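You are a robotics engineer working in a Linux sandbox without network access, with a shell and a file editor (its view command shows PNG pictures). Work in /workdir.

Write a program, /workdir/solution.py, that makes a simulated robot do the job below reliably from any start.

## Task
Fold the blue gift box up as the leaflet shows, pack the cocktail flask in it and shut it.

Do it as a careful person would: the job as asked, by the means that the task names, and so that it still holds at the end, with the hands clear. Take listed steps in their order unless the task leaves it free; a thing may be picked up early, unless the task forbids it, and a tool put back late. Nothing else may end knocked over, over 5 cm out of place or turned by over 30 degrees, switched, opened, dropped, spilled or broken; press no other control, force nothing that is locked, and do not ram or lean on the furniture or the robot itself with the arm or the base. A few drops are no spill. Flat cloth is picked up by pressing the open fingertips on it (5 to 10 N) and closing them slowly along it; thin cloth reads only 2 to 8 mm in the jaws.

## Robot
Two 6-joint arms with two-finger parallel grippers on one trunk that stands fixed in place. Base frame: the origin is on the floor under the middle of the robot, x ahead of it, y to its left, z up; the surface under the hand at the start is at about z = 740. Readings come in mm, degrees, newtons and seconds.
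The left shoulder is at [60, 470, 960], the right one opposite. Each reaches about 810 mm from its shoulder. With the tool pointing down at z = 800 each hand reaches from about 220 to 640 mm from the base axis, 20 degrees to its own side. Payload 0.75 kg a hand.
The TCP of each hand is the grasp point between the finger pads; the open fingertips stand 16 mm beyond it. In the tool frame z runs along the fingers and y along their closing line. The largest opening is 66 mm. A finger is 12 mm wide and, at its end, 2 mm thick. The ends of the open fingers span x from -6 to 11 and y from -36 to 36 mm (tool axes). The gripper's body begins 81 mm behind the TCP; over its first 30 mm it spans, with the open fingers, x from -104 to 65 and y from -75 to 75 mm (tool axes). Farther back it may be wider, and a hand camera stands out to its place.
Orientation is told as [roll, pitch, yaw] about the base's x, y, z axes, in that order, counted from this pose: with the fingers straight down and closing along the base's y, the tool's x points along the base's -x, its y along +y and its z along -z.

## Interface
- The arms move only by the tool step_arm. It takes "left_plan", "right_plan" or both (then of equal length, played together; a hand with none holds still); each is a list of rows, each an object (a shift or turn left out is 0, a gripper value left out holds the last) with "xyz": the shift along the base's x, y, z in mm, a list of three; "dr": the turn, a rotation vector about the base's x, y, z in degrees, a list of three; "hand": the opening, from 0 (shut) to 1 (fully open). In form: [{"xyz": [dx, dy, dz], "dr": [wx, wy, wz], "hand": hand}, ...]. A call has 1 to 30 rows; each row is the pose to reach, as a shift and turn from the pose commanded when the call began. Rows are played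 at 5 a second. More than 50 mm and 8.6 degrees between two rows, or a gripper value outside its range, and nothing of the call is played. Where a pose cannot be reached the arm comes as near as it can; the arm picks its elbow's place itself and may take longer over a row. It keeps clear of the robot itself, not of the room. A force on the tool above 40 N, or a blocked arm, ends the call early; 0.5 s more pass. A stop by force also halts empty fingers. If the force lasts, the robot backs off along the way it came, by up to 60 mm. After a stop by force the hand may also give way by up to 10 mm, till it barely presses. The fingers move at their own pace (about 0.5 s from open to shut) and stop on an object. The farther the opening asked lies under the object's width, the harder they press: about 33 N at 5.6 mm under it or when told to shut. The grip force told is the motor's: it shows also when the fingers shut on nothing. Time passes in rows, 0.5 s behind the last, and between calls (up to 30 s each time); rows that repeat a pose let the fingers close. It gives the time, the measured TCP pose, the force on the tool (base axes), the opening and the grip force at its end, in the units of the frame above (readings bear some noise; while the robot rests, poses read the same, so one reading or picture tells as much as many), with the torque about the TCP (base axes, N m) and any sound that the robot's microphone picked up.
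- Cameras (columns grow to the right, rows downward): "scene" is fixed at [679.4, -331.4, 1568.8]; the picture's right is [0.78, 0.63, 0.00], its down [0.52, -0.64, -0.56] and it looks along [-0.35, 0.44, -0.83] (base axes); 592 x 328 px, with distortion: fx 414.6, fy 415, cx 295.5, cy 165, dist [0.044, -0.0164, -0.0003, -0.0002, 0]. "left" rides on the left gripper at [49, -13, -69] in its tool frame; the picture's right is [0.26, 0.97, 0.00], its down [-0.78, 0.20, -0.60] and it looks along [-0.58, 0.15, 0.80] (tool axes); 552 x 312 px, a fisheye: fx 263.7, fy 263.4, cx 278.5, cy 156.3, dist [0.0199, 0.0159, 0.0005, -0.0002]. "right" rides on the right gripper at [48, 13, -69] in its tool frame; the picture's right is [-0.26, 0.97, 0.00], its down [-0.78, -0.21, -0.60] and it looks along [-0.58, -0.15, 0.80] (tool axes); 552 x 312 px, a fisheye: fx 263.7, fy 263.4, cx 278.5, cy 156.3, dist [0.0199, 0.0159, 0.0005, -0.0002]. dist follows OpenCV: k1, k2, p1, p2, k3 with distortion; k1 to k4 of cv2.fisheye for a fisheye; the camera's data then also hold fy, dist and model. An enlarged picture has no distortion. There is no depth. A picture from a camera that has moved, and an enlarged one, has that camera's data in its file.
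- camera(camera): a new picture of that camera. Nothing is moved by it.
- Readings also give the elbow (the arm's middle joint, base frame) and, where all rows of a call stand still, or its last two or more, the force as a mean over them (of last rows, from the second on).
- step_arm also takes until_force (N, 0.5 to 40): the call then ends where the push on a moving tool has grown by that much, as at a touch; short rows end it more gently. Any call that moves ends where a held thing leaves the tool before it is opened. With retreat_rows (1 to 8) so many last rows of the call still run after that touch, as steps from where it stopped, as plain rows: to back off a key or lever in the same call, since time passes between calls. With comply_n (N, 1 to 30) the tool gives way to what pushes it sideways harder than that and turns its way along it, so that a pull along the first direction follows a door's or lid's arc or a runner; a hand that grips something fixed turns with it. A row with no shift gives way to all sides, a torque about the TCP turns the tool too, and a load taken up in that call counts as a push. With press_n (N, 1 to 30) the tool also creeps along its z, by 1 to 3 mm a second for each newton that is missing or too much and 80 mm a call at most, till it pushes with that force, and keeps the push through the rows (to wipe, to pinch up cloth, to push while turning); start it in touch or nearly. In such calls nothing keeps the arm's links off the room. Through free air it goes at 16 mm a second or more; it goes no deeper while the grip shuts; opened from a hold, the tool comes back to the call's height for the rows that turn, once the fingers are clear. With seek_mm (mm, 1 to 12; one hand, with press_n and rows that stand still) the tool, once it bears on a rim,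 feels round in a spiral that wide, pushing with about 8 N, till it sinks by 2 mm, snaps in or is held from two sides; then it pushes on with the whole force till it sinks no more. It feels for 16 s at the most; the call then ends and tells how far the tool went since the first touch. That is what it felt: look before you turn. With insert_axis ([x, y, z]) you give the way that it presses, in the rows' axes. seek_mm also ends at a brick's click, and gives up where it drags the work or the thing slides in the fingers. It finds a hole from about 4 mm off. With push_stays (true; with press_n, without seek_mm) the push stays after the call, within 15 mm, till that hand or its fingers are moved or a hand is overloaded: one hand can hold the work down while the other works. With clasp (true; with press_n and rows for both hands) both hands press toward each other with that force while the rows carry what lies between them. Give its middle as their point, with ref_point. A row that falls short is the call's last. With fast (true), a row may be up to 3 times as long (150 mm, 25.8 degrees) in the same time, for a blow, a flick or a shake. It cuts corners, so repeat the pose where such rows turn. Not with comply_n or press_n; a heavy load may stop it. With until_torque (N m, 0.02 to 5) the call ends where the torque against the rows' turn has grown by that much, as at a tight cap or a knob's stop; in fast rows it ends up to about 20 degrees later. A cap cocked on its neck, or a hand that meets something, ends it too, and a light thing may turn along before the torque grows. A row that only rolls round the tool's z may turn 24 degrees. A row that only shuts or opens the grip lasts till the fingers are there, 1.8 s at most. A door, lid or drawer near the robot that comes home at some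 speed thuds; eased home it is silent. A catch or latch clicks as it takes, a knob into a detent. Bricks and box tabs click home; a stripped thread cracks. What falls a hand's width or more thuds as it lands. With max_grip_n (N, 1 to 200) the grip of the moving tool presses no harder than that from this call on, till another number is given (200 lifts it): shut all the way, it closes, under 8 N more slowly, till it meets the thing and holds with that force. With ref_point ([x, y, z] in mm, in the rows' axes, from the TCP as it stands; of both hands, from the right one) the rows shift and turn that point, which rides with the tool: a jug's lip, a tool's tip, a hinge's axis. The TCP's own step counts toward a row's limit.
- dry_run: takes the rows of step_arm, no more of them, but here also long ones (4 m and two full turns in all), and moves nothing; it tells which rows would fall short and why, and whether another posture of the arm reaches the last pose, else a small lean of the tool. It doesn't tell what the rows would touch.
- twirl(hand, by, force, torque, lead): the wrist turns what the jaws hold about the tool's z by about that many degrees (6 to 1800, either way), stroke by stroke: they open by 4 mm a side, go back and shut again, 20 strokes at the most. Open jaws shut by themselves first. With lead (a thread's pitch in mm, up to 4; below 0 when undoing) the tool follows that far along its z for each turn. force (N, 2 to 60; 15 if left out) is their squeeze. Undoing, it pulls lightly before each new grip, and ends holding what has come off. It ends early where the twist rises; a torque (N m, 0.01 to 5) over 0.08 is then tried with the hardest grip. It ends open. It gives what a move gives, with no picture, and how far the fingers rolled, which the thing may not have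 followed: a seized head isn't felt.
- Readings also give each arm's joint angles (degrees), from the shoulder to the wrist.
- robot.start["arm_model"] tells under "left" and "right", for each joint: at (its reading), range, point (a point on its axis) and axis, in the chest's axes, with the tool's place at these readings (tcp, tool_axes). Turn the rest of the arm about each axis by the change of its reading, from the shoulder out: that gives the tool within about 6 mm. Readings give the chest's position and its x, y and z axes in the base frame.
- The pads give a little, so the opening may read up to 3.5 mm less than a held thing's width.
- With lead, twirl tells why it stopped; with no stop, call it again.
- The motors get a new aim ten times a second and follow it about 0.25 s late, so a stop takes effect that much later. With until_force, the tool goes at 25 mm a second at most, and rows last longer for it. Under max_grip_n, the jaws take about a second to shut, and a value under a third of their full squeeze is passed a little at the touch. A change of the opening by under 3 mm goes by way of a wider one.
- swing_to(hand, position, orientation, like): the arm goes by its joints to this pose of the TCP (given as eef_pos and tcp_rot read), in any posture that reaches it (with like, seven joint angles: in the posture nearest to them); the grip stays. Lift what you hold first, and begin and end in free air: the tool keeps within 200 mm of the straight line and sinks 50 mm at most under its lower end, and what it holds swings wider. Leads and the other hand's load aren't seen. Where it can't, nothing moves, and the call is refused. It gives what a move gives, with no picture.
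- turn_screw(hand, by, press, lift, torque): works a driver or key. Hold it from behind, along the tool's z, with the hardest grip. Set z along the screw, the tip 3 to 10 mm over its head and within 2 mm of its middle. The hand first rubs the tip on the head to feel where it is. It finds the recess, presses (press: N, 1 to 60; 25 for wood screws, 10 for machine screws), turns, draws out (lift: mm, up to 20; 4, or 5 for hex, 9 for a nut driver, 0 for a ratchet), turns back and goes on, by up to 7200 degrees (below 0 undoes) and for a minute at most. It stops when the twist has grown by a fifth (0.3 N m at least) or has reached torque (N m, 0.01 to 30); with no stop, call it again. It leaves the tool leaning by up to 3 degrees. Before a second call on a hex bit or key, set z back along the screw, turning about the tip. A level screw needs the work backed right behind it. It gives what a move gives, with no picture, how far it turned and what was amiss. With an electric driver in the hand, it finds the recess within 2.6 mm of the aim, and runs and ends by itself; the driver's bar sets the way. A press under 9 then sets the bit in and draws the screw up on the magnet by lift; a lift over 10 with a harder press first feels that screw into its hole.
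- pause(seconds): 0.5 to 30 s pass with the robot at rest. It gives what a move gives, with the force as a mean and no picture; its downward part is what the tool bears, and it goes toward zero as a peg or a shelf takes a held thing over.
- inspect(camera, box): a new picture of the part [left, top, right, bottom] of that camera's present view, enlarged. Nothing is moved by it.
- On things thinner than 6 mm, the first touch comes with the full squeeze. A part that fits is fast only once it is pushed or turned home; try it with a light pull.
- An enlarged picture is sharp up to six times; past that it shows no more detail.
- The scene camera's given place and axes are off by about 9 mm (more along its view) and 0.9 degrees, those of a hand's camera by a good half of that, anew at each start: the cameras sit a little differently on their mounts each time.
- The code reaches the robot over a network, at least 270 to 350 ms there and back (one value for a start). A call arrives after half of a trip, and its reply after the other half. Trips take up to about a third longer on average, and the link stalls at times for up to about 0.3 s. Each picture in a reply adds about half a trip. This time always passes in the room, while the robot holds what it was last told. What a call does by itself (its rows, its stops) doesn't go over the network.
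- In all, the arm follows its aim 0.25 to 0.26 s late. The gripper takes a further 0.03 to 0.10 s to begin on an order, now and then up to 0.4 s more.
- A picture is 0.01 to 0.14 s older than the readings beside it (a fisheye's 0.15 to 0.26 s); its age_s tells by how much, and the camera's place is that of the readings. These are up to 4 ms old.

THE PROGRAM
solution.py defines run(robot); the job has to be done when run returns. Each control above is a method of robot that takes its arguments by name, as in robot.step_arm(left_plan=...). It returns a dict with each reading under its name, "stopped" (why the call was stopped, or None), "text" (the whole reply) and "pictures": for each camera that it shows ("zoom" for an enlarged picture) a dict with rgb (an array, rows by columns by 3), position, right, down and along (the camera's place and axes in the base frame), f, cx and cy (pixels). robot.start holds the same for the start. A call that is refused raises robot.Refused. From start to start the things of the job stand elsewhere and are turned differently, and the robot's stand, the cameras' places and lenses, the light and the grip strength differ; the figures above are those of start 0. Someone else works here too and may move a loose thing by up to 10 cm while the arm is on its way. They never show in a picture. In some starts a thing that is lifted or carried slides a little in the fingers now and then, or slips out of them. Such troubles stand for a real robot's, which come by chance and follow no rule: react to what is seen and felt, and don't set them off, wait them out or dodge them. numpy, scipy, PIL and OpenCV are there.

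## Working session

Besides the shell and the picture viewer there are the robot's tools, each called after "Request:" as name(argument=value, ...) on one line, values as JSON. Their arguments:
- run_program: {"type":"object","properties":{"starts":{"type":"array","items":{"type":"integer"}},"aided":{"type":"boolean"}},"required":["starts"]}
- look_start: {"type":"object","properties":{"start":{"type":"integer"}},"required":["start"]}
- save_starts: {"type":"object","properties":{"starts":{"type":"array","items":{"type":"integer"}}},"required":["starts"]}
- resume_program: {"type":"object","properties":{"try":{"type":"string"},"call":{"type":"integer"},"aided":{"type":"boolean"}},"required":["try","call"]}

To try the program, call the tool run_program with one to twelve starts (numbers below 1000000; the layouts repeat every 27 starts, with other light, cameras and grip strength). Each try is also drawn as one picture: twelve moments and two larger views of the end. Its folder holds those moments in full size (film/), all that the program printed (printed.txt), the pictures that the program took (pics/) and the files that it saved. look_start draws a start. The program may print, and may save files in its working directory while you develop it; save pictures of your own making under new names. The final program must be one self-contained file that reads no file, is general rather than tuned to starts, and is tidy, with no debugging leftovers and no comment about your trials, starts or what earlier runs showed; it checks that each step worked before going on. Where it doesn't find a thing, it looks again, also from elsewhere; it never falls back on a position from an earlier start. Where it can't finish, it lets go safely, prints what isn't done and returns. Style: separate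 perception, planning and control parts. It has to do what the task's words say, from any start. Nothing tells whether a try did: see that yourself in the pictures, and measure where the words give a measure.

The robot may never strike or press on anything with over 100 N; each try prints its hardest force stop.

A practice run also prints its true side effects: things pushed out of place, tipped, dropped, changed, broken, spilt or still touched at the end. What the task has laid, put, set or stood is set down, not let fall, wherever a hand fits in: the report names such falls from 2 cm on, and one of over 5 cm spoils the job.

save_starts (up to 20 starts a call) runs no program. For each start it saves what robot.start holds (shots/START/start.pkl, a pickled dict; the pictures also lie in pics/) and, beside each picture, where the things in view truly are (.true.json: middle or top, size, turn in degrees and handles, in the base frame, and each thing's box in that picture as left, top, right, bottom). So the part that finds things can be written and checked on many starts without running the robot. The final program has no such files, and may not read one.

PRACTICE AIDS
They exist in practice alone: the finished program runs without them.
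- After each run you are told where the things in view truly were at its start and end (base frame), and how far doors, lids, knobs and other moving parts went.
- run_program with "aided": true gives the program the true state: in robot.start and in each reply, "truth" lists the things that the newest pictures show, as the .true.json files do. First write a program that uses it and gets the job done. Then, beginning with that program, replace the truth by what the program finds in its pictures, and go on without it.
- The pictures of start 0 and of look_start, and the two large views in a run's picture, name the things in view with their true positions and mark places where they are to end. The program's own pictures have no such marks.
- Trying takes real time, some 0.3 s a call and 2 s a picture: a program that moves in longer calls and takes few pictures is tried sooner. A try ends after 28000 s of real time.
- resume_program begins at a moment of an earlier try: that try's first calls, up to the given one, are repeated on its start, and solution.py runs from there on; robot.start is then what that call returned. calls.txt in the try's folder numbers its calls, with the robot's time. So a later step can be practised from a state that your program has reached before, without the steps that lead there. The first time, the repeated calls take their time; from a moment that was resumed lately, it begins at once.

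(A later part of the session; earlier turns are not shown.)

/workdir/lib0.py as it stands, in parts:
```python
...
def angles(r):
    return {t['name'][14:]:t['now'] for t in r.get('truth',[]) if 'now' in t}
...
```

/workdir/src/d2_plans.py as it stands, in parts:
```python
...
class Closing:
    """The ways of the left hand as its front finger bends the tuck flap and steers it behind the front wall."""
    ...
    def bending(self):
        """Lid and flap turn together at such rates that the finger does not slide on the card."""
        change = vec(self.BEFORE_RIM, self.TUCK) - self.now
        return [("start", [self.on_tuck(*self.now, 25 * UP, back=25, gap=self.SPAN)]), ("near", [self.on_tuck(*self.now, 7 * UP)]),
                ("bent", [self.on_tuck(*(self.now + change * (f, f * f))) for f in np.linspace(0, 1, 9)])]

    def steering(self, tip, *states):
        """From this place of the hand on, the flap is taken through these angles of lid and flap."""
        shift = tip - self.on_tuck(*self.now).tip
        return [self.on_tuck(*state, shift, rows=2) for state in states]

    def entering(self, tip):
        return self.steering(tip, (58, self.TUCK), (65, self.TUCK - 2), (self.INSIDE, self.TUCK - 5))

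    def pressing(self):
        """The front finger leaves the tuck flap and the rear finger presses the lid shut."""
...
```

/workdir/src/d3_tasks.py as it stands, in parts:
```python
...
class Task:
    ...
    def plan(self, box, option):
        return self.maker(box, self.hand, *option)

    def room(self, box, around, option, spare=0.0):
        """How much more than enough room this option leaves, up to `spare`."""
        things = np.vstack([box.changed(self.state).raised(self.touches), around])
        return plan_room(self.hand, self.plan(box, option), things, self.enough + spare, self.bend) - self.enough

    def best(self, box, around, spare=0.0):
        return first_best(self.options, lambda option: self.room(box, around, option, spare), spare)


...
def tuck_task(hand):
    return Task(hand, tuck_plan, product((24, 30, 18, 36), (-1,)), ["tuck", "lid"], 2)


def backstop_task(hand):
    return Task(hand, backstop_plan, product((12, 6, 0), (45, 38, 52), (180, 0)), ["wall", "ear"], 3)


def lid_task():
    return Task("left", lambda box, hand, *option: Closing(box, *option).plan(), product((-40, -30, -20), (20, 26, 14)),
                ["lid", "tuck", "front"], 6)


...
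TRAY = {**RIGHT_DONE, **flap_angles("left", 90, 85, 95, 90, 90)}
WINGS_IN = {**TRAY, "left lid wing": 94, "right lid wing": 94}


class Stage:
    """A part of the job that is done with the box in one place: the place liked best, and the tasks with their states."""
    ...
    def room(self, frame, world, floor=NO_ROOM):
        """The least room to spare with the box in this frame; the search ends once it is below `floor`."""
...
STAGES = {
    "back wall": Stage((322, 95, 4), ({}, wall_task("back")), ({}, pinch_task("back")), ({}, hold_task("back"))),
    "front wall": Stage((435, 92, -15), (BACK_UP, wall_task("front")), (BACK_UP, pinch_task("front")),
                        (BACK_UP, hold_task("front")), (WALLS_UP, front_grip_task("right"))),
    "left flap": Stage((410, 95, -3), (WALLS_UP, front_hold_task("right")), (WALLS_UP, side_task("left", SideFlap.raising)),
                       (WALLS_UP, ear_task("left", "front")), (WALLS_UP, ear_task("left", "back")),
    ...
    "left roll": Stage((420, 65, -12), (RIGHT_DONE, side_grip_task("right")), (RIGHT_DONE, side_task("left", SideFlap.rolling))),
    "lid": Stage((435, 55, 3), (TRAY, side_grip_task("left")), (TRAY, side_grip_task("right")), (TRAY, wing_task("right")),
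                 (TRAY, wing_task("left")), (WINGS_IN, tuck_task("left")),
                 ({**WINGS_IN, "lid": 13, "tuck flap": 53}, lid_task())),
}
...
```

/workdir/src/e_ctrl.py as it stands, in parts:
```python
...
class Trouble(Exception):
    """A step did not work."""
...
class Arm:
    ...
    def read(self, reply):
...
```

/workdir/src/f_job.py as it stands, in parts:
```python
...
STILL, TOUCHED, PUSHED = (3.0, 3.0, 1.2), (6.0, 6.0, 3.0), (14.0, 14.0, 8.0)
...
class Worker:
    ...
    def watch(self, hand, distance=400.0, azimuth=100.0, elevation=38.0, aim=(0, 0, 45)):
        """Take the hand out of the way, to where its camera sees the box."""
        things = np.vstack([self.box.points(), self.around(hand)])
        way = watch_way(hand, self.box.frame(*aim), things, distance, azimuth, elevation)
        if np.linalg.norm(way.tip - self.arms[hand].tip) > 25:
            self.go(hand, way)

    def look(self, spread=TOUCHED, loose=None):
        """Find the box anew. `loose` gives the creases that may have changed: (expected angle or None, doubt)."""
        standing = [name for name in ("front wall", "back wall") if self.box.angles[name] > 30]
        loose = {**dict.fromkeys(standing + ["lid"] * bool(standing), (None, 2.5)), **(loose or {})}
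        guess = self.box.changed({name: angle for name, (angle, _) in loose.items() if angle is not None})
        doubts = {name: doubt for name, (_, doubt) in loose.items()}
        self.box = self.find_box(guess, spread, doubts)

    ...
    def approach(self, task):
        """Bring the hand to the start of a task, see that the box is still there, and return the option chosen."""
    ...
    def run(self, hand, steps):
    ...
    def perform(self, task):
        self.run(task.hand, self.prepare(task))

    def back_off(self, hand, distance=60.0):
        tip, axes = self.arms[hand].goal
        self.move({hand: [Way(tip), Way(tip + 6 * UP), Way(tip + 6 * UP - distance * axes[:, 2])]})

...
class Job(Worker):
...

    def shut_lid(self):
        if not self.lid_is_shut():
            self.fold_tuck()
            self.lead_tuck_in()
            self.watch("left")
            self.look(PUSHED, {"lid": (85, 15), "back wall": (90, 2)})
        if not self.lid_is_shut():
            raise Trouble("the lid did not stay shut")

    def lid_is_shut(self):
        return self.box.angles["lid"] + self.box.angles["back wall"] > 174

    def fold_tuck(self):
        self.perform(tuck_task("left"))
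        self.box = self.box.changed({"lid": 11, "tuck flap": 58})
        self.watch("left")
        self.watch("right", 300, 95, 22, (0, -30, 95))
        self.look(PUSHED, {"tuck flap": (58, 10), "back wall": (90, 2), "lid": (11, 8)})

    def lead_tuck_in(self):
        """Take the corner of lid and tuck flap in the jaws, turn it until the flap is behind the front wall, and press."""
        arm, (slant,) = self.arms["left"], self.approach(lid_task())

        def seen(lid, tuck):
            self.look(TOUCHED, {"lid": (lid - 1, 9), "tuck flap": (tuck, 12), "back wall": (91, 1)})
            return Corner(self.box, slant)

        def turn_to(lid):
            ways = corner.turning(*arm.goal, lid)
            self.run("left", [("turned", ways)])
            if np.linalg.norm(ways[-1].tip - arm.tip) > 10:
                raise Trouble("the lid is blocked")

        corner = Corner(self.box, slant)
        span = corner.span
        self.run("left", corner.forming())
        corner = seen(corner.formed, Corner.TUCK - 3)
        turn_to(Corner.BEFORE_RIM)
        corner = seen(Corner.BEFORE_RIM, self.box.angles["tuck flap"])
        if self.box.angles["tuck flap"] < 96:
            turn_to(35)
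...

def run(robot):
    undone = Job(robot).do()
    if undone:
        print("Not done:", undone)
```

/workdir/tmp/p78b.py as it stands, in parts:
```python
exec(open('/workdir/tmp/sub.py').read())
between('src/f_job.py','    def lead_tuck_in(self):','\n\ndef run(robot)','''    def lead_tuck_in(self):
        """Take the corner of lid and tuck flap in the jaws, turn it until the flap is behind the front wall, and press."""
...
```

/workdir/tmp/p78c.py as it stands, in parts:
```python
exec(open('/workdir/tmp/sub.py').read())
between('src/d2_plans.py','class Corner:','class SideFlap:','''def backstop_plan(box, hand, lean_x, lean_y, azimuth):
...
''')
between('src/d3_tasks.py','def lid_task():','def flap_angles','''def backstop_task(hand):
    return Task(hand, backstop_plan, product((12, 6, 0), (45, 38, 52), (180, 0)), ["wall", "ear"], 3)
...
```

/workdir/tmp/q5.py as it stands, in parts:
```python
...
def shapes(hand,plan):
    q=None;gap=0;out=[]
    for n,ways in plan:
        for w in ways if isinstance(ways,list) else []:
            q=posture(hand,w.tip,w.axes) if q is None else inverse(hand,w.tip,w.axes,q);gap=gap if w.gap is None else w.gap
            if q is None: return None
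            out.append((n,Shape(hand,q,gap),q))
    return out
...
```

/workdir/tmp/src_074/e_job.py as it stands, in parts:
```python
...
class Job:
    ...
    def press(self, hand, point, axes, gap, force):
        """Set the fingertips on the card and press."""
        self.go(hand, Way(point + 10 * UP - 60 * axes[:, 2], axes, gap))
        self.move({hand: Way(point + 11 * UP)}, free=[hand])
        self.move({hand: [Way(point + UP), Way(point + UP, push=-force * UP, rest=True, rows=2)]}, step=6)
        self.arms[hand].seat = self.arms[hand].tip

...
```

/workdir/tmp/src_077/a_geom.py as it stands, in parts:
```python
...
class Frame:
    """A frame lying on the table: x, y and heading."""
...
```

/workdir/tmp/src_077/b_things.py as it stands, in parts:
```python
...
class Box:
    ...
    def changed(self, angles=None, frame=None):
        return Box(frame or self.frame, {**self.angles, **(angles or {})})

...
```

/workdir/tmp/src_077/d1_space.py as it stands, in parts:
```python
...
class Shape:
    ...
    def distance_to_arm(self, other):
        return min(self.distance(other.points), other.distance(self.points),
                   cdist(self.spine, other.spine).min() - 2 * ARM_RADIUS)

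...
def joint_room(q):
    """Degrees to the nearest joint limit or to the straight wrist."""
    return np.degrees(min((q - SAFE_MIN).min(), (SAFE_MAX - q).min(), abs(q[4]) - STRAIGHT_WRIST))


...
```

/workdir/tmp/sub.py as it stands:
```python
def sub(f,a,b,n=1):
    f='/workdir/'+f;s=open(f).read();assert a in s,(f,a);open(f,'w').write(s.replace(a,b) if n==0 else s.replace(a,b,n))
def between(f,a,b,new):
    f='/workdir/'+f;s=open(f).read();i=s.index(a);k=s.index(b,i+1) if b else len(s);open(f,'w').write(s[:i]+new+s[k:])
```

```bash
cd /workdir && cat src/e_ctrl.py && cat devtools.py && cat dev.py && cat tmp/q5.py tmp/sub.py tmp/lg.sh tmp/s1.py
```

```text
# ----------------------------------------------------------------------------
# Control: arms that follow true fingertip poses in spite of offsets and friction
# ----------------------------------------------------------------------------
FRICTION = np.radians([0.16, 0.78, 0.39, 0.18, 0.18, 0.2])
STIFFNESS = 1000.0 * vec(90, 240, 250, 25, 70, 12)
SAG = np.radians([0.0, -2.25, -1.65, -9.0, -4.0, 0.0]) / 1000.0
BIAS_STEP, OVERREACH, ASTRAY = np.radians([0.9, 8, 10])
ROWS_PER_CALL = 30


class Trouble(Exception):
    """A step did not work."""


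def rows_between(hand, first, second):
    """How many rows the robot needs from one set of joint angles to another."""
    (a, a_axes), (b, b_axes) = forward(hand, first), forward(hand, second)
    return 1 + int(max(np.linalg.norm(b - a) / 46.0, np.linalg.norm(turn_of(b_axes @ a_axes.T)) / 8.3))


class Arm:
    def __init__(self, hand):
        self.hand = hand
        self.build = Build(hand)
        self.bias = np.zeros(6)
        self.slip = np.zeros(6)
        self.push = np.zeros(6)
        self.q = self.gap = self.command = self.goal = self.q_goal = self.q_command = self.load = None
        self.sure = False

    def read(self, reply):
        q = np.radians(np.delete(reply[self.hand + "_joint angles"], 2))
        q[[0, 3, 5]] *= -SIDE[self.hand]
        axes = from_rpy(reply[self.hand + "_tcp_rot"])
        self.read_pose = np.asarray(reply[self.hand + "_eef_pos"]) + TIP * axes[:, 2], axes
        tip, model_axes = forward(self.hand, q)
        weight = vec(1, 1, 1, 60, 60, 60)
        error = np.r_[self.read_pose[0] - TIP * axes[:, 2] - tip + TIP * model_axes[:, 2],
                      np.radians(turn_of(axes @ model_axes.T))] * weight
        jac = jacobian(self.hand, q) * weight[:, None]
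        self.q = q + np.linalg.solve(jac.T @ jac + 60.0 ** 2 * np.eye(6), jac.T @ error)
        self.gap = reply[self.hand + "_finger_gap"]
        self.force = np.asarray(reply[self.hand + "_ft_force"])

    @property
    def pose(self):
        return self.build.pose(self.q)

    @property
    def offset(self):
        return self.build.offset

    @property
    def tip(self):
        return self.pose[0]

    @property
    def shape(self):
        return Shape(self.hand, self.q + self.offset, self.gap)

    def restart(self, command=None):
        """Forget the goal, after the robot has set the commanded pose itself."""
        self.sure = command is not None
        self.command = command or forward(self.hand, self.q + self.sag(self.q))
        self.q_command = inverse(self.hand, *self.command, self.q)
        self.goal, self.q_goal = self.pose, self.q.copy()
        self.push = np.zeros(6)
        self.slip = np.clip((self.q_command - self.q - self.sag(self.q)) / FRICTION, -1, 1)

    def calibrate(self, build):
        self.build, self.goal = build, build.pose(self.q_goal)

    def sag(self, q):
        jac = jacobian(self.hand, q)
        centre = -125.0 * forward(self.hand, q)[1][:, 2]
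        return -SAG * (jac[2] + np.cross(jac[3:].T, centre)[:, 2]) + self.bias

    def joints_for(self, tip, axes, near):
        q = inverse(self.hand, *self.build.inward(tip, axes), near + self.offset)
        if q is None or np.max([JOINT_MIN - (q - self.offset), q - self.offset - JOINT_MAX]) > OVERREACH:
            raise Trouble("the %s arm cannot reach %s" % (self.hand, np.round(tip)))
        return np.clip(q - self.offset, JOINT_MIN + 2 * FRICTION, JOINT_MAX - 2 * FRICTION)

    def commands(self, rows, free):
        """Joint commands for rows of (tip, axes, gap, push), led by friction, sag and load."""
        out, last, slip = [], self.q if free else self.q_goal, self.slip
        for tip, axes, gap, push, lead, joints in rows:
            q = self.joints_for(tip, axes, last) if joints is None else joints - self.offset
            load = jacobian(self.hand, q).T @ push / STIFFNESS
            slip = lead * np.clip(slip + (q - last) / (0.08 * FRICTION), -1, 1)
            out.append((q + self.sag(q) + load + slip * FRICTION, q, slip, gap))
            last = q
        return out

    def learn(self, q_before):
        """Update the joint bias from a move through free air."""
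        lead = self.q_command - self.q - self.sag(self.q)
        moved = (self.q - q_before) * self.slip > np.radians(0.12)
        rest = lead - np.clip(lead, -FRICTION, FRICTION)
        self.bias += np.clip(np.where(moved, 0.6 * (lead - self.slip * FRICTION), 0.8 * rest), -BIAS_STEP, BIAS_STEP)

    def stiffness(self, direction):
        """Newtons for each mm that the fingertips are pushed that way."""
        return 1 / ((direction @ jacobian(self.hand, self.q)[:3]) ** 2 / STIFFNESS).sum()


class Rig:
    """Both arms and the link to the robot."""

    def __init__(self, robot):
        self.robot = robot
        self.arms = {hand: Arm(hand) for hand in HANDS}
        self.clicks = 0
        self.take(robot.start)
        for arm in self.arms.values():
            arm.restart()

    def take(self, reply):
        self.reply = reply
        if "left_eef_pos" in reply:
            for arm in self.arms.values():
                arm.read(reply)
        return reply

    def call(self, name, **arguments):
        reply = self.take(getattr(self.robot, name)(**arguments))
        if reply.get("stopped"):
            for arm in self.arms.values():
                arm.restart()
        self.clicks += any(line.startswith("heard") and "click" in line for line in reply["text"].splitlines())
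        return reply

    def grip(self, hand, gap, rows=3, **options):
        """Move the fingers alone."""
        self.call("step_arm", **{hand + "_plan": [{"hand": gap / MAX_GAP}] * rows}, **options)
        return not self.reply["stopped"]

    def swing(self, hand, joints):
        """Go by the joints, through free air, to true joint angles; this also fixes the commanded pose."""
        arm = self.arms[hand]
        q = joints - arm.offset
        command = forward(hand, q + arm.sag(q))
        angles = np.degrees(q)
        angles[[0, 3, 5]] *= -SIDE[hand]
        self.call("swing_to", hand=hand, position=(command[0] - TIP * command[1][:, 2]).tolist(),
                  orientation=to_rpy(command[1]).tolist(), like=np.insert(angles, 2, 0.0).tolist())
        arm.restart(None if self.reply["stopped"] else command)

    def rows_for(self, paths, step, swivel):
        rows = {hand: [] for hand in paths}
        state = {hand: (*self.arms[hand].goal, None, self.arms[hand].push) for hand in paths}
        for i in range(max(len(path) for path in paths.values())):
            legs, count = {}, 1
            for hand, path in paths.items():
                way, (tip, axes, gap, push) = path[min(i, len(path) - 1)], state[hand]
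                state[hand] = (tip if way.tip is None else np.asarray(way.tip, float),
                               axes if way.axes is None else way.axes, way.gap, way.push)
                shift, spin = state[hand][0] - tip, turn_of(state[hand][1] @ axes.T)
                legs[hand] = tip, axes, push, shift, spin, not way.rest
                count = max(count, way.rows if i < len(path) else 1, int(np.ceil(np.linalg.norm(shift) / step - 0.01)),
                            int(np.ceil(np.linalg.norm(spin) / swivel - 0.01)))
            for hand, (tip, axes, push, shift, spin, lead) in legs.items():
                for f in np.arange(1, count + 1) / count:
                    rows[hand].append((tip + f * shift, turn(f * spin) @ axes, state[hand][2],
                                       push + f * (state[hand][3] - push), lead, None))
        return rows

    def move(self, paths, step=25.0, swivel=5.0, free=(), **options):
        """Run both hands' waypoints together. `free` names the hands that touch nothing."""
        paths = {h: p if isinstance(p, list) else [p] for h, p in paths.items()}
        return self.play(self.rows_for(paths, step, swivel), free, **options)

    def play(self, rows, free, **options):
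        """Send rows to the robot; False if it stopped on the way."""
        arms = [self.arms[hand] for hand in rows]
        commands = [arm.commands(rows[arm.hand], arm.hand in free) for arm in arms]
        steps, last = [], [arm.q_command for arm in arms]
        for row in zip(*commands):
            count = max(rows_between(arm.hand, q, c[0]) for arm, q, c in zip(arms, last, row))
            steps += [[(q + (c[0] - q) * k / count, c[3]) for q, c in zip(last, row)] for k in range(1, count + 1)]
            last = [c[0] for c in row]
        before = [c[-2][1] if len(c) > 1 else arm.q for arm, c in zip(arms, commands)]
        for first in range(0, len(steps), ROWS_PER_CALL):
            part = steps[first:first + ROWS_PER_CALL]
            plans = {arm.hand + "_plan": [self.row(arm, *step[i]) for step in part] for i, arm in enumerate(arms)}
            reply = self.call("step_arm", **plans, **options)
            astray = any(np.all(np.abs(arm.q - q)[[3, 5]] > ASTRAY) for arm, (q, _) in zip(arms, part[-1]))
            if reply["stopped"] or astray or "out of reach" in reply["text"]:
                for arm in arms:
                    arm.restart()
                return False
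            for arm, (q, _) in zip(arms, part[-1]):
                arm.q_command, arm.command = q, forward(arm.hand, q)
        for arm, path, q_before in zip(arms, commands, before):
            arm.goal, arm.push = rows[arm.hand][-1][:2], rows[arm.hand][-1][3]
            arm.q_goal, arm.slip = path[-1][1:3]
            if arm.hand in free and arm.sure:
                arm.learn(q_before)
        return True

    def bear(self, hand, force):
        """Press down with this force on what the fingertips stand on."""
        arm = self.arms[hand]
        self.move({hand: Way(vec(*arm.goal[0][:2], arm.tip[2]), arm.goal[1], push=-force * UP, rest=True, rows=2)})

    def insist(self, hand, tip, axes, push=(0, 0, 0), times=2, most=8.0):
        """Aim beyond a pose by as much as the soft joints fall short of it."""
        arm = self.arms[hand]
        for _ in range(times):
            miss, twist = tip - arm.tip, turn_of(axes @ arm.pose[1].T)
            aim = arm.goal[0] + miss * min(1, most / (np.linalg.norm(miss) + 1e-6))
            self.move({hand: Way(aim, turn(twist) @ arm.goal[1], push=push, rows=2)})

    def travel(self, hand, way, things, bend=1, **options):
        """Go to a waypoint through free air, round the things and the other arm."""
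        arm = self.arms[hand]
        if not arm.sure:
            self.swing(hand, arm.q + arm.offset)
        end = posture(hand, *arm.build.inward(way.tip, way.axes), bend, -4)
        gap = arm.gap if way.gap is None else way.gap
        line = None if end is None else plan_route(hand, arm.q_goal + arm.offset, end, gap,
                                                   self.arms[OTHER[hand]].shape, things, arm.load)
        if line is None:
            raise Trouble("no free way for the %s arm to %s" % (hand, np.round(way.tip)))
        if line[-1][4] * arm.q[4] < 0:
            straight = [i for i, q in enumerate(line) if abs(abs(q[4]) - BENT_WRIST) < 1e-6]
            self.follow(hand, line[:straight[0] + 1], None, **options)
            self.swing(hand, line[straight[-1]])
            line = line[straight[-1]:]
        self.follow(hand, line, way.gap, **options)

    def follow(self, hand, line, gap, **options):
        arm = self.arms[hand]
        rows = [(*arm.build.pose(q - arm.offset), gap if 3 * i >= len(line) - 1 else None, np.zeros(6), True, q)
                for i, q in enumerate(line)]
        if not self.play({hand: rows}, [hand], **options):
            raise Trouble("the %s arm was stopped on its way" % hand)

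    @staticmethod
    def row(arm, q, gap):
        tip, axes = forward(arm.hand, q)
        shift = tip - TIP * axes[:, 2] - arm.command[0] + TIP * arm.command[1][:, 2]
        row = {"xyz": shift.tolist(), "dr": turn_of(axes @ arm.command[1].T).tolist()}
        if gap is not None:
            row["hand"] = float(np.clip(gap / MAX_GAP, 0, 1))
        return row


import os,time,traceback,io,copy
L,R='left','right'
def dump(o,f):
    try: f.write(pickle.dumps(o));f.close()
    except Exception as e: say('DUMP FAILED',e)
def tangles(r): return {t['name'][14:]:t['now'] for t in r.get('truth',[]) if 'now' in t}
def tthing(r,n):
    for t in r.get('truth',[]):
        if t['name']==n: return t
MID={'base':(0,0),'back wall':(77,0),'front wall':(-76.8,0),'lid':(152.3,0),'tuck flap':(224.3,0)}
for _n,_s in SIDE.items():
    for _k,_v in{'back ear':(75.6,107.15),'front ear':(-75.7,107.15),'inner wall':(0,170.9),'lid wing':(153.4,95.25),'outer wall':(0,114.05),'wall top':(0,142.9)}.items(): MID[_n+' '+_k]=(_v[0],_s*_v[1])
class TRUE: angles={};frame=None;tilt=0;flask=None;last={};out=None
def absorb(r):
    TRUE.angles.update(tangles(r));t=tthing(r,'blue gift box');f=tthing(r,'cocktail flask')
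    if f: TRUE.flask=f
    if not t: return
    TRUE.frame=Frame(*t['centre'][:2],wrap(t['yaw']+90));TRUE.tilt=t['tilt']
    T={t['name'][14:] or 'base':t['centre'] for t in r['truth'] if t['name'].startswith('blue') and 'centre' in t}
    b0=Box(Frame(0,0,0),TRUE.angles);ks=[k for k in T if k in MID]
    if len(ks)<4 or TRUE.tilt>2: return
    a=np.array([b0.place(k,(*MID[k],1.5))[:2] for k in ks]);b=np.array([T[k][:2] for k in ks],float)
    th=np.angle(((b-b.mean(0))@[1,1j]*np.conj((a-a.mean(0))@[1,1j])).sum())
    TRUE.frame=Frame(*(b.mean(0)-rot_z(th)[:2,:2]@a.mean(0)),np.degrees(th))
def tbox(): return Box(TRUE.frame,TRUE.angles)
def abbr(k): return ''.join(w[0] for w in k.split())
_take=Rig.take
def _dtake(g,r):
    absorb(r);g.t=r.get('t',getattr(g,'t',0));g.ncalls=getattr(g,'ncalls',-1)+1;return _take(g,r)
Rig.take=_dtake
def say(*a):
    if TRUE.out is None: TRUE.out=open('log.txt','a')
    print(*a,file=TRUE.out,flush=True)
def _note(j,t,h=None):
    g=j.rig;r=g.reply;F=TRUE.frame or j.box.frame;s=''
    if h: A=g.arms[h];s='%s %s e%s %.1f F%s g%.1f'%(h[0],F.local(A.tip).round(),F.local(A.tip)-F.local(A.goal[0]),np.linalg.norm(turn_of(A.pose[1]@A.goal[1].T)),(A.force@F.axes).round(),A.gap);s+='/%.1f'%r.get(h+'_finger_force',0) if TRUE.__dict__.get('stage')=='shut_lid' else '';s+=' Q%s'%np.degrees(A.q-A.q_goal).round() if np.abs(A.q-A.q_goal).max()>.1 else ''
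    now={abbr(k):round(v) for k,v in TRUE.angles.items()};ch=[]
    if TRUE.frame: now.update(x=round(F.origin[0]),y=round(F.origin[1]),h=round(F.heading),t=TRUE.tilt)
        if abs(v-TRUE.last.get(k,0))>1: ch.append('%s=%d'%(k,v));TRUE.last[k]=v
    say('%d %s'%(g.ncalls,t),s,*ch,r.get('stopped') or '',*[l for l in r['text'].split('\n') if 'sound' in l or 'heard' in l or 'short' in l])
Worker.note=_note
_Shot=Shot.__init__
def _shot(s,camera,picture,arm=None):
    _Shot(s,camera,picture,arm);s.raw=dict(camera=camera,lens=s.view.lens,png=cv2.imencode('.png',picture['rgb'])[1],position=s.position,axes=s.axes,q=getattr(s,'q',None));s.view.raw=s.raw
Shot.__init__=_shot
def unraw(d):
    s=Shot(d['camera'],{**d['lens'],'rgb':cv2.imdecode(d['png'],1)});s.position,s.axes,s.q=d['position'],d['axes'],d['q'];s.view.rgb=cv2.imdecode(d['png'],1);return s
def pack(b): return b.frame.params(),dict(b.angles)
def unpack(p): return Box(Frame(*p[0]),p[1])
def diff(a,b,names=()):
    d=a.frame.params()-b.frame.params();d[2]=wrap(d[2]);return '%s '%d+' '.join('%s%+.0f'%(abbr(k),a.angles[k]-b.angles[k]) for k in PANELS if k in names or abs(a.angles[k]-b.angles[k])>12)
MODE=dict(truth=False,pin=True)
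_views=Eyes.views
def _dviews(e,*a,**k):
    e.last=_views(e,*a,**k);return e.last
Eyes.views=_dviews
_find=Worker.find_box
def _dfind(j,guess,spread,doubts):
    t=time.process_time();mock=type(j.rig.robot).__name__=='Mock'
    if mock: return guess
    box=_find(j,guess,spread,doubts);T=tbox() if TRUE.frame else box
    dump(dict(shots=[v.raw for v in j.eyes.last],mounts=j.eyes.mounts.numbers,guess=pack(guess),spread=spread,doubts=doubts,true=pack(T),found=pack(box),tilt=TRUE.tilt,arms={h:(a.q+a.offset,a.gap) for h,a in j.arms.items()}),open('look_%03d.pkl'%j.rig.ncalls,'wb'))
    j.note('LOOK %s %s %.1fs'%(''.join(v.raw['camera'][0] for v in j.eyes.last),diff(box,T,doubts) if TRUE.frame else (box.frame.params(),{abbr(k):round(box.angles[k]) for k in doubts}),time.process_time()-t))
    return T if MODE['truth'] else box
Worker.find_box=_dfind
def _dcal(shots,box):
    dump(dict(shots=[s.raw for s in shots],box=pack(box),true=TRUE.frame and pack(tbox())),open('cal.pkl','wb'))
    r=calibrate(shots,box)
    if TRUE.frame: say('free cal',diff(r[1],tbox()),r[2],r[0].numbers)
    return calibrate(shots,tbox(),(.1,.1,.05)) if MODE['pin'] and TRUE.frame else r
Job.calibrate=staticmethod(_dcal)
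_ff=Job.find_flask
def _dff(j):
    if type(j.rig.robot).__name__=='Mock': return j.world.flask
    f=_ff(j);dump(dict(shots=[v.raw for v in j.eyes.last],mounts=j.eyes.mounts.numbers,true=TRUE.flask),open('flask_%03d.pkl'%j.rig.ncalls,'wb'))
    if TRUE.flask: d=f.params()-(*TRUE.flask['centre'][:2],TRUE.flask['yaw']);d[2]=wrap(d[2]);j.note('FLASK %s err %s'%(f.params(),d))
    return f
Job.find_flask=_dff
def state(j):
    return dict(arms={h:{k:v for k,v in vars(a).items() if k!='build'} for h,a in j.arms.items()},box=pack(j.box),held=j.held,places={k:p.params() for k,p in j.places.items()},mounts=j.eyes.mounts.numbers,first={k:s.raw for k,s in j.eyes.first.items()},
        world=(j.world.outline,j.world.leaflet.params(),j.world.flask and j.world.flask.params()),true=dict(TRUE.angles),n=j.rig.ncalls)
def checkpoint(name):
    f=getattr(Job,name)
    def g(j,*a):
        tag='_'.join([name,*[str(x) for x in a if isinstance(x,str)]])
        if j.box: dump(state(j),open('ck_%03d_%s.pkl'%(j.rig.ncalls,tag),'wb'))
        say('== %s call %d t=%.0f'%(tag,j.rig.ncalls,j.rig.t));TRUE.stage=tag;return f(j,*a)
    setattr(Job,name,g)
for _n in 'survey clear_table raise_wall prepare_side raise_flap lock_right lock_left pack_flask fold_wings shut_lid'.split(): checkpoint(_n)
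def resume(robot,run,call):
    d=pickle.load(open(glob.glob('/workdir/runs/%s*/ck_%03d_*.pkl'%(run,call))[0],'rb'));j=Job.__new__(Job);TRUE.angles.update(d['true'])
    j.rig=Rig(robot);j.rig.ncalls=d['n'];j.arms,j.move=j.rig.arms,j.rig.move;j.eyes=Eyes.__new__(Eyes);j.eyes.rig=j.rig;j.eyes.mounts=Mounts(d['mounts']);j.eyes.first={k:unraw(v) for k,v in d['first'].items()}
    for h,a in j.arms.items(): vars(a).update(d['arms'][h]);a.build=j.eyes.mounts.builds[h]
    j.box,j.held,j.places=unpack(d['box']),d['held'],{k:Frame(*p) for k,p in d['places'].items()};w=d['world'];j.world=World(w[0],Frame(*w[1]),None if w[2] is None else Frame(*w[2]));return j
def attempt(f):
    t=time.time()
    try: r=f() or 'DONE'
    except Exception as e: say(traceback.format_exc());r='%s: %s'%(type(e).__name__,e)
    say('END',r);print(getattr(TRUE,'stage',''),r,'%.0f s real'%(time.time()-t))
def why(hand,plan,box,other=None,bend=1,lim=6,skip=()):
    q=None;gap=0
    for name,ways in plan:
        for w in ways if isinstance(ways,list) else []:
            q=posture(hand,w.tip,w.axes,bend) if q is None else inverse(hand,w.tip,w.axes,q)
            if q is None: print(name,'unreachable');continue
            gap=gap if w.gap is None else w.gap;sh=Shape(hand,q,gap);d={abbr(k):sh.distance((lambda p:p[p[:,2]>748])(box.points([k]))) for k in PANELS if not any(u in k for u in skip)}
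            d['rob']=sh.distance_to_robot()-10;d['j']=joint_room(q)+3;d['tab']=sh.points[(sh.points-sh.tip)@sh.axes[:,2]<-31][:,2].min()-743
            if other: d['arm']=sh.distance_to_arm(other)
            if min(d.values())<lim: print('  ',name,{k:round(v) for k,v in d.items() if v<lim},np.degrees(q).round() if d['j']<lim else '')

_play=Rig.play
def _dplay(g,rows,free,**o):
    b={h:a.bias.copy() for h,a in g.arms.items()};r=_play(g,rows,free,**o)
    big=[h for h in rows if h in free and r and np.linalg.norm(g.arms[h].tip-g.arms[h].goal[0])>13]
    if big or not r and not g.reply['stopped']: say(g.ncalls,'ODD',big,[np.degrees(g.arms[h].q-g.arms[h].q_goal).round() for h in big],' / '.join(l for l in g.reply['text'].split('\n') if not l.startswith(('left_','right_','chest','t:')))[:400])
    return r
Rig.play=_dplay
import sys,pickle,glob
for _f in sorted(glob.glob('/workdir/src/*.py')): exec(compile(open(_f).read(),_f,'exec'))
np.set_printoptions(suppress=True,precision=1,linewidth=200)
exec(compile(open('/workdir/devtools.py').read(),'/workdir/devtools.py','exec'))
exec(open('/workdir/dev.py').read())
def shapes(hand,plan):
    q=None;gap=0;out=[]
    for n,ways in plan:
        for w in ways if isinstance(ways,list) else []:
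            q=posture(hand,w.tip,w.axes) if q is None else inverse(hand,w.tip,w.axes,q);gap=gap if w.gap is None else w.gap
            if q is None: return None
            out.append((n,Shape(hand,q,gap),q))
    return out
Z=np.zeros((1,3))
for p in ((435,55,3),(445,60,3),(425,45,0)):
  b=Box(Frame(*p),{**WINGS_IN,'lid':13,'tuck flap':55,'back wall':90});print(p)
  t=lid_task();print([(o,round(t.room(b,Z,o,30))) for o in t.options])
  LS=shapes('left',t.plan(b,(-40,20)))
  t=backstop_task('right')
  for o in product((12,6,0),(45,38,52),(180,0,150,120)):
    S=shapes('right',t.plan(b,o))
    if S is None: print(o,None,end='; ');continue
    d={}
    for n,s,q in LS: d[n]=min(d.get(n,99),s.distance_to_arm(S[-1][1]))
    print(o,round(t.room(b,Z,o,30)),'j%d'%min(joint_room(q) for _,_,q in S),'w%d'%S[-1][1].distance(b.place('back wall',grid(np.arange(52,103,2),np.arange(-88,0,2),0))),'a%d/%d'%(min(d['bent'],d['in']),min(d.values())),end='; ')
  print()
def sub(f,a,b,n=1):
    f='/workdir/'+f;s=open(f).read();assert a in s,(f,a);open(f,'w').write(s.replace(a,b) if n==0 else s.replace(a,b,n))
def between(f,a,b,new):
    f='/workdir/'+f;s=open(f).read();i=s.index(a);k=s.index(b,i+1) if b else len(s);open(f,'w').write(s[:i]+new+s[k:])
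d=$(ls -dt /workdir/runs/*/ | head -${2:-1} | tail -1); echo $d; awk -v p="${1:-==}" '$0~p{c=1} c' $d/log.txt | sed -e 's/stopped in row.*hand): /STOP /' -e 's/; the comm.*//' -e 's/  */ /g' -e 's/\[ /[/g' -e 's/\. / /g' -e 's/\.\]/]/g' | cut -c1-170
# compact per-start summary: python3 tmp/s1.py RUN
import sys,glob,re
for d in sorted(glob.glob('/workdir/runs/%s_start*'%sys.argv[1]),key=lambda s:int(s.split('start')[1])):
    t=open(d+'/log.txt').read();out=[]
    for part in t.split('== ')[1:]:
        name=part.split()[0];n=lambda p:len(re.findall(p,part));o=''
        if name=='clear_table' or name=='pack_flask': o='g%d'%n(r'\d gripped')+('n%d'%n(r'\d drawn') if n(r'\d drawn') else '')
        if name.startswith('raise_wall'): o='s%dp%df%d'%(n(r'\d dragged'),n(r'\d down l'),n(r'\d over'))
        if name.startswith('prepare'): o='a%d'%n(' room ')
        if name.startswith('raise_flap'): o='t%d'%n('tipped')
        if name.startswith('lock'): o='r%d'%n(r'\d rock')
        if name.startswith('fold_w'): o='w%d'%n(r'\d squeezed')
        if name.startswith('shut'): o='q%d'%n(r'\d squeezed')
        if n('passed its limit'): o+='!%d'%n('passed its limit')
        if n('agreeing'): o+='?%s'%min(re.findall(r'agreeing 0(\.\d+)',part))
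        e=[max(map(abs,map(float,m.split()))) for m in re.findall(r'LOOK \w+ \[([^\]]*)\] (?:[a-z]+[+-]| )',part)]
        if e and max(e)>2: o+='E%.0f'%max(e)
        for m in re.findall(r'TROUBLE (.*?)  ',part): o+=' <%s>'%m[:44]
        if o: out.append(''.join(w[0] for w in name.split('_'))+':'+o)
    print(d.split('start')[1],' '.join(out),'|',(re.findall('END (.{0,20})',t) or ['-'])[0])
```

```bash
cd /workdir && cat > tmp/e1.py <<'EOF'
exec(open('/workdir/tmp/sub.py').read())
between('src/f_job.py','    def shut_lid(self):','def run(robot):','''    def shut_lid(self):
        if not self.lid_is_shut():
            if self.box.angles["tuck flap"] < 44:
                self.fold_tuck()
            self.lead_tuck_in()
            self.look(PUSHED, {"lid": (85, 15), "back wall": (90, 2)})
        if not self.lid_is_shut():
            raise Trouble("the lid did not stay shut")

    def lid_is_shut(self):
        return self.box.angles["lid"] + self.box.angles["back wall"] > 174

    def fold_tuck(self):
        self.perform(tuck_task("left"))
        self.box = self.box.changed({"lid": 11, "tuck flap": 58})
        self.watch("left")
        self.watch("right", 300, 95, 22, (0, -30, 95))
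        self.look(PUSHED, {"tuck flap": (58, 10), "back wall": (90, 2), "lid": (11, 8)})

    def lead_tuck_in(self):
        """While the right hand keeps the box from sliding, bend the tuck flap, steer it behind the front wall and press."""
        self.perform(backstop_task("right"))
        arm, option = self.arms["left"], self.approach(lid_task())
        self.run("left", Closing(self.box, *option).bending())
        self.box = self.box.changed({"lid": Closing.BEFORE_RIM - 1, "tuck flap": Closing.TUCK - 3})
        for corrections in range(4):
            self.look(TOUCHED, {"lid": (None, 9), "tuck flap": (None, 12), "back wall": (91, 1)})
            closing, tuck = Closing(self.box, *option), self.box.angles["tuck flap"]
            if tuck > 105 - 2 * corrections:
                break
            if tuck < 80 or corrections == 3:
                raise Trouble("the tuck flap slipped off the finger")
            self.run("left", [("steered", closing.steering(arm.goal[0], (Closing.BEFORE_RIM, Closing.TUCK)))])
        self.run("left", [("entered", closing.entering(arm.goal[0]))])
        self.box = self.box.changed({"lid": Closing.INSIDE - 1})
        if np.linalg.norm(arm.goal[0] - arm.tip) > 10:
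            raise Trouble("the lid is blocked")
        self.run("left", closing.pressing())
        self.box = self.box.changed({"lid": 88, "tuck flap": 90})
        self.watch("left")
        self.back_off("right")
        self.watch("right")


''')
sub('src/d3_tasks.py','''product((12, 6, 0), (45, 38, 52), (180, 0)), ["wall", "ear"], 3)''','''product((6, 0), (52, 46), (150, 120)), ["wall", "ear"], 0)''')
EOF
python3 tmp/e1.py && cat > tmp/q6.py <<'EOF'
exec(open('/workdir/tmp/q5.py').read().split('Z=np')[0])
Z=np.zeros((1,3))
for p in ((435,55,3),(428,48,2),(425,45,0),(420,40,0),(430,40,5)):
  b=Box(Frame(*p),{**WINGS_IN,'lid':13,'tuck flap':55,'back wall':90});print(p,[round(t.best(Box(Frame(*p),a),Z,30)[1]) for a,t in STAGES['lid'].work])
  LS=shapes('left',lid_task().plan(b,(-40,20)))
  t=backstop_task('right')
  for o in t.options:
    S=shapes('right',t.plan(b,o))
    if S is None: print(o,None,end='; ');continue
    d={}
    for n,s,q in LS: d[n]=min(d.get(n,99),s.distance_to_arm(S[-1][1]))
    print(o,round(t.room(b,Z,o,30)),'j%d'%min(joint_room(q) for _,_,q in S),'a%d/%d'%(min(d['bent'],d['in']),min(d.values())),end='; ')
  print()
  why('right',t.plan(b,t.options[0]),b)
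EOF
python3 tmp/q6.py; sed -n 1,169p src/d1_space.py
```

```text
(435, 55, 3) [7, 7, 9, 19, 1, 16]
(6, 52, 150) 0 j3 a58/47; (6, 52, 120) 2 j3 a56/54; (6, 46, 150) 0 j3 a49/42; (6, 46, 120) 1 j3 a48/46; (0, 52, 150) 0 j5 a57/46; (0, 52, 120) 3 j5 a53/51; (0, 46, 150) 0 j6 a47/41; (0, 46, 120) 1 j6 a44/43; 
   near {'row': 6} 
   behind {'bw': -1, 'l': 0, 'rbe': -1, 'rlw': 1, 'row': -3, 'rwt': 1, 'riw': 1} 
(428, 48, 2) [7, 7, 12, 19, 1, 16]
(6, 52, 150) 0 j6 a58/47; (6, 52, 120) 2 j6 a56/54; (6, 46, 150) 0 j6 a49/42; (6, 46, 120) 1 j6 a48/46; (0, 52, 150) 0 j8 a57/46; (0, 52, 120) 3 j8 a53/51; (0, 46, 150) 0 j9 a47/41; (0, 46, 120) 1 j9 a44/43; 
   near {'row': 6} 
   behind {'bw': -1, 'l': 0, 'rbe': -1, 'rlw': 1, 'row': -3, 'rwt': 1, 'riw': 1} 
(425, 45, 0) [7, 7, 14, 18, 1, 16]
(6, 52, 150) 0 j8 a58/47; (6, 52, 120) 2 j8 a56/54; (6, 46, 150) 0 j9 a49/42; (6, 46, 120) 1 j9 a48/46; (0, 52, 150) 0 j10 a57/46; (0, 52, 120) 3 j10 a53/51; (0, 46, 150) 0 j11 a47/41; (0, 46, 120) 1 j11 a44/43; 
   near {'row': 6} 
   behind {'bw': -1, 'l': 0, 'rbe': -1, 'rlw': 1, 'row': -3, 'rwt': 1, 'riw': 1} 
(420, 40, 0) [7, 7, 14, 18, 1, 16]
(6, 52, 150) 0 j10 a58/47; (6, 52, 120) 2 j10 a56/54; (6, 46, 150) 0 j10 a49/42; (6, 46, 120) 1 j10 a48/46; (0, 52, 150) 0 j11 a57/46; (0, 52, 120) 3 j11 a53/51; (0, 46, 150) 0 j12 a47/41; (0, 46, 120) 1 j12 a44/43; 
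   near {'row': 6} 
   behind {'bw': -1, 'l': 0, 'rbe': -1, 'rlw': 1, 'row': -3, 'rwt': 1, 'riw': 1} 
(430, 40, 5) [7, 7, 9, 19, 1, 15]
(6, 52, 150) 0 j4 a58/47; (6, 52, 120) 2 j4 a56/54; (6, 46, 150) 0 j4 a49/42; (6, 46, 120) 1 j4 a48/46; (0, 52, 150) 0 j6 a57/46; (0, 52, 120) 3 j6 a53/51; (0, 46, 150) 0 j7 a47/41; (0, 46, 120) 1 j7 a44/43; 
   near {'row': 6} 
   behind {'bw': -1, 'l': 0, 'rbe': -1, 'rlw': 1, 'row': -3, 'rwt': 1, 'riw': 1} 
# ----------------------------------------------------------------------------
# Planning: the shape of the arms, and ways through free space
# ----------------------------------------------------------------------------
HAND_BLOCKS = [((-20, -76, -118), (30, 76, -94)), ((38, -24, -112), (66, 24, -84)),
               ((-115, -26, -160), (-62, 26, -116)), ((-70, -30, -150), (30, 30, -116)),
               ((-28, -34, -235), (28, 34, -118))]
ROBOT_BLOCKS = [((-400, -700, 855), (182, 700, 915)), ((-400, -150, 0), (120, 150, 855))]
ARM_RADIUS = 34.0
BENT_WRIST = np.radians(25)
NO_ROOM = -99.0


class Way:
    """A waypoint: true fingertip pose, finger gap (mm) and the force (N) to push with.

    The force acts at the point `at`. With `rest` the command no longer leads the joints' friction."""

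    def __init__(self, tip=None, axes=None, gap=None, push=(0, 0, 0), at=None, rest=False, rows=1):
        self.tip, self.axes, self.gap, self.rest, self.rows = tip, axes, gap, rest, rows
        self.push = np.r_[push, np.zeros(3) if at is None else np.cross(at - tip, push)]


@lru_cache(None)
def hand_blocks(gap):
    """The hand as blocks in its tool axes, from the point between the fingertips."""
    blocks = list(HAND_BLOCKS)
    for near, far in ((0, 8), (8, 18), (18, 30), (30, 46), (46, 66), (66, 94)):
        inner, outer = gap / 2 + 0.08 * near, gap / 2 + min(2 + 0.42 * far, 26)
        width = min(5.5 + 0.32 * far, 28)
        blocks += [((-width, inner, -far), (width, outer, -near)), ((-width, -outer, -far), (width, -inner, -near))]
    return np.array(blocks, float)


@lru_cache(None)
def hand_points(gap):
    points = []
    for low, high in hand_blocks(gap):
        lines = [np.linspace(a, b, int((b - a) / 30) + 2) for a, b in zip(low, high)]
        points.append(np.stack(np.meshgrid(*lines), -1).reshape(-1, 3))
    return np.vstack(points)


def block_distance(points, blocks):
    blocks = np.asarray(blocks, float)
    beyond = np.maximum(blocks[:, 0] - points[:, None], points[:, None] - blocks[:, 1])
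    return float((np.linalg.norm(np.maximum(beyond, 0), axis=2) + np.minimum(beyond.max(2), 0)).min())


class Shape:
    """The room that an arm takes up at true joint angles q."""

    def __init__(self, hand, q, gap):
        elbow, wrist, self.tip, self.axes, _ = chain(hand, q)
        self.gap = 6 * int(round(gap / 6))
        self.spine = np.linspace(wrist, elbow, 9)
        self.points = self.tip + hand_points(self.gap) @ self.axes.T
        self.links = (wrist, elbow), (elbow, shoulder_of(hand))

    def hulls(self, fingers_only):
        """The corners of convex bodies that hold the arm with a little to spare."""
        corners = np.array(list(product((0, 1), repeat=3)))
        blocks = hand_blocks(self.gap)[len(HAND_BLOCKS) * fingers_only:] + np.array([[-1], [1]]) * (2 if fingers_only else 5)
        bodies = [self.tip + block[corners, (0, 1, 2)] @ self.axes.T for block in blocks]
        return bodies + [np.vstack([end + 64 * (corners - 0.5) for end in link]) for link in self.links if not fingers_only]

    def distance(self, points, limit=60.0):
        """Distance to a cloud of points, up to `limit`."""
        if not len(points):
            return limit
        limit = min(limit, cdist(points, self.spine).min() - ARM_RADIUS)
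        local = (points - self.tip) @ self.axes
        near = local[np.all(np.abs(local - (-25, 0, -118)) < vec(90, 76, 118) + max(limit, 0), axis=1)]
        return min(limit, block_distance(near, hand_blocks(self.gap))) if len(near) else limit

    def distance_to_arm(self, other):
        return min(self.distance(other.points), other.distance(self.points),
                   cdist(self.spine, other.spine).min() - 2 * ARM_RADIUS)

    def distance_to_robot(self):
        return min(block_distance(self.points, ROBOT_BLOCKS), block_distance(self.spine, ROBOT_BLOCKS) - ARM_RADIUS)

    def height(self):
        return self.points[:, 2].min() - TABLE_Z


def posture(hand, tip, axes, bend=1, room=0.0):
    """True joint angles for a pose, the wrist bent down (1) or up (-1), well within all limits; or None."""
    q = inverse(hand, tip, axes, vec(0, 0, 1.5, 0, 1.2, 0))
    if q is None:
        return None
    if q[4] * bend < 0:
        q[3:] = q[3] + np.pi, -q[4], q[5] + np.pi
    q[[3, 5]] = (q[[3, 5]] + np.pi) % (2 * np.pi) - np.pi
    return q if joint_room(q) > room else None


def joint_room(q):
    """Degrees to the nearest joint limit or to the straight wrist."""
    return np.degrees(min((q - SAFE_MIN).min(), (SAFE_MAX - q).min(), abs(q[4]) - STRAIGHT_WRIST))


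def joint_line(hand, start, end, step=38.0, swivel=7.0):
    """Joint angles from start (left out) to end, a row of the robot apart."""
    if start[4] * end[4] < 0 and np.abs(end - start)[[0, 1, 2, 3, 5]].max() > 1e-9:
        before, after = (start + (end - start) * start[4] / (start[4] - end[4]) for _ in range(2))
        before[4], after[4] = np.sign(start[4]) * BENT_WRIST, np.sign(end[4]) * BENT_WRIST
        return joint_line(hand, start, before) + joint_line(hand, before, after) + joint_line(hand, after, end)
    poses = [forward(hand, q) for q in np.linspace(start, end, 7)]
    pace = max(max(np.linalg.norm(b[0] - a[0]) / step, np.linalg.norm(turn_of(b[1] @ a[1].T)) / swivel)
               for a, b in zip(poses, poses[1:]))
    count = max(6 * pace, np.degrees(np.abs(end - start).max()) / 12)
    return list(np.linspace(start, end, int(count) + 2)[1:])


def plan_route(hand, start, end, gap, other, things, load=None):
    """A way in joint space that keeps clear of the other arm, the robot, the table and the things."""
    def room(q):
        shape = Shape(hand, q, gap)
        loaded = 60.0 if load is None else cdist(shape.tip + load @ shape.axes.T, things).min()
        return vec(shape.height(), shape.distance_to_robot(), shape.distance_to_arm(other), shape.distance(things), loaded)

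    def shifted(q, shift):
        tip, axes = forward(hand, q)
        found = posture(hand, tip + shift, axes, np.sign(q[4]))
        return q if found is None or np.abs(found - q).max() > 1.2 else found

    wanted = vec(30, 15, 30, 22, 28)
    ends = [(forward(hand, q)[0], np.minimum(room(q) - 2.0, wanted)) for q in (start, end)]

    def clear(q):
        tip = forward(hand, q)[0]
        least = np.min([need + 0.1 * max(np.linalg.norm(tip - at) - 30, 0) for at, need in ends] + [wanted], 0)
        return np.all(room(q) >= least)

    homeward = unit((shoulder_of(hand) - forward(hand, end)[0]) * (0, 1, 0))
    routes = [[]] + [[shifted(start, a * UP + b * homeward), shifted(end, a * UP + b * homeward)]
                     for a, b in ((35, 0), (70, 0), (40, 70), (120, 40), (70, 140), (190, 100))]
    rng = np.random.default_rng(0)
    for _ in range(120):
        vias = [shifted(q, rng.uniform((-60, -90, 0), (90, 90, 200)) + 50 * homeward) for q in (start, end)]
        middle = (vias[0] + vias[1]) / 2 + rng.normal(0, 0.25, 6) - vec(0, 0.2, 0, 0, 0, 0)
        middle[4] = np.sign(end[4]) * max(middle[4] * np.sign(end[4]), 1.2 * BENT_WRIST)
        routes.append([vias[0], np.clip(middle, SAFE_MIN, SAFE_MAX), vias[1]])
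    for vias in routes:
        stops = [start] + vias + [end]
        line = [q for a, b in zip(stops, stops[1:]) for q in joint_line(hand, a, b)]
        if all(clear(q) for q in line[::3] + line[1::3] + line[2::3]):
            return line
    return None


def clearance(hand, ways, things, bend=1, enough=10.0):
    """The least room (mm, or degrees of a joint) that the arm has along the waypoints."""
    q, room = posture(hand, ways[0].tip, ways[0].axes, bend), enough
    joints, gap = [], 0
    for way in ways:
        q = None if q is None else inverse(hand, way.tip, way.axes, q)
        if q is None or joint_room(q) < -3:
            return NO_ROOM
        gap = gap if way.gap is None else way.gap
        joints.append((q, gap))
    for q, gap in joints:
        shape = Shape(hand, q, gap)
        body = shape.points[(shape.points - shape.tip) @ shape.axes[:, 2] < -31]
        room = min(room, body[:, 2].min() - TABLE_Z - 3, shape.distance_to_robot() - 10, shape.distance(things, room),
                   joint_room(q) + 3)
    return room
```

```bash
cd /workdir && python3 - <<'EOF'
exec(open('/workdir/tmp/sub.py').read())
sub('src/d3_tasks.py','product((6, 0), (52, 46), (150, 120))','product((0, 6), (52, 46), (120, 150))')
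sub('src/d3_tasks.py','''"lid": Stage((435, 55, 3),''','''"lid": Stage((428, 48, 2),''')
sub('src/d3_tasks.py','''                 ({**WINGS_IN, "lid": 13, "tuck flap": 53}, lid_task())),''','''                 (TUCK_BENT, lid_task()), (TUCK_BENT, backstop_task("right"))),''')
sub('src/d3_tasks.py','''"right lid wing": 94}
''','''"right lid wing": 94}
TUCK_BENT = {**WINGS_IN, "back wall": 90, "lid": 13, "tuck flap": 53}
''')
EOF
timeout 500 python3 mock.py 18 2>&1 | tail -5; tail -22 /tmp/mock_start18/log.txt | cut -c1-150
```

```text
shut_lid DONE 23 s real
MOCK 18: 357 calls 822 s
330 gripped l [ 63.  12. 166.] e[ 0. -0.  0.] 0.0 F[0. 0. 0.] g0.0/0.0 
331 half l [ 40.  16. 139.] e[ -5.5   4.4 -20.3] 2.7 F[0. 0. 0.] g0.0/0.0 
334 folded l [ 49.  18. 127.] e[ -0.5   5.6 -22. ] 3.4 F[0. 0. 0.] g0.0/0.0 
335 back l [ 27.  18. 135.] e[ -6.    5.7 -23.2] 3.3 F[0. 0. 0.] g0.0/0.0 
336 bent l [-15.  17. 128.] e[ -3.1   5.2 -15.6] 2.4 F[0. 0. 0.] g0.0/0.0 
337 eased l [ 27.  13. 155.] e[-0.6  0.7 -2.6] 0.4 F[0. 0. 0.] g0.0/0.0 
338 free l [ 27.  13. 155.] e[-0.6  0.7 -2.6] 0.4 F[0. 0. 0.] g26.0/0.0 
339 off l [-16.  32. 174.] e[-0.   0.1 -0.1] 0.0 F[0. 0. 0.] g26.0/0.0 
341 (0, 52, 120) room 3  
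343 start r [  79. -117.   67.] e[-0.  -0.  -0.1] 0.0 F[0. 0. 0.] g0.0/0.0 
344 near r [ 77. -70.  30.] e[-0.  -0.  -0.1] 0.0 F[0. 0. 0.] g0.0/0.0 
345 behind r [ 63. -70.  30.] e[-0.  -0.  -0.1] 0.0 F[0. 0. 0.] g0.0/0.0 
345 (-40, 20) room 5  
347 start l [ 17. -31. 219.] e[-0.1 -0.  -0.2] 0.0 F[0. 0. 0.] g46.0/0.0 
348 near l [ 24. -40. 179.] e[-0.1 -0.  -0.2] 0.0 F[0. 0. 0.] g46.0/0.0 
349 bent l [-14. -37.  94.] e[ 4.3  2.6 -0.1] 0.4 F[0. 0. 0.] g46.0/0.0 
350 entered l [-21. -38.  63.] e[4.4 2.2 0.7] 0.4 F[0. 0. 0.] g46.0/0.0 
351 loose l [-34. -35.  59.] e[-2.4  4.5 -9.4] 1.3 F[0. 0. 0.] g46.0/0.0 
352 shut l [-36. -31.  44.] e[ -2.4   9.  -16.9] 2.4 F[0. 0. 0.] g46.0/0.0 
353 held l [-36. -31.  44.] e[ -2.4   9.  -16.9] 2.4 F[0. 0. 0.] g46.0/0.0 
354 off l [-22. -16. 128.] e[-0.1  0.1 -0.1] 0.0 F[0. 0. 0.] g46.0/0.0 
END DONE
```

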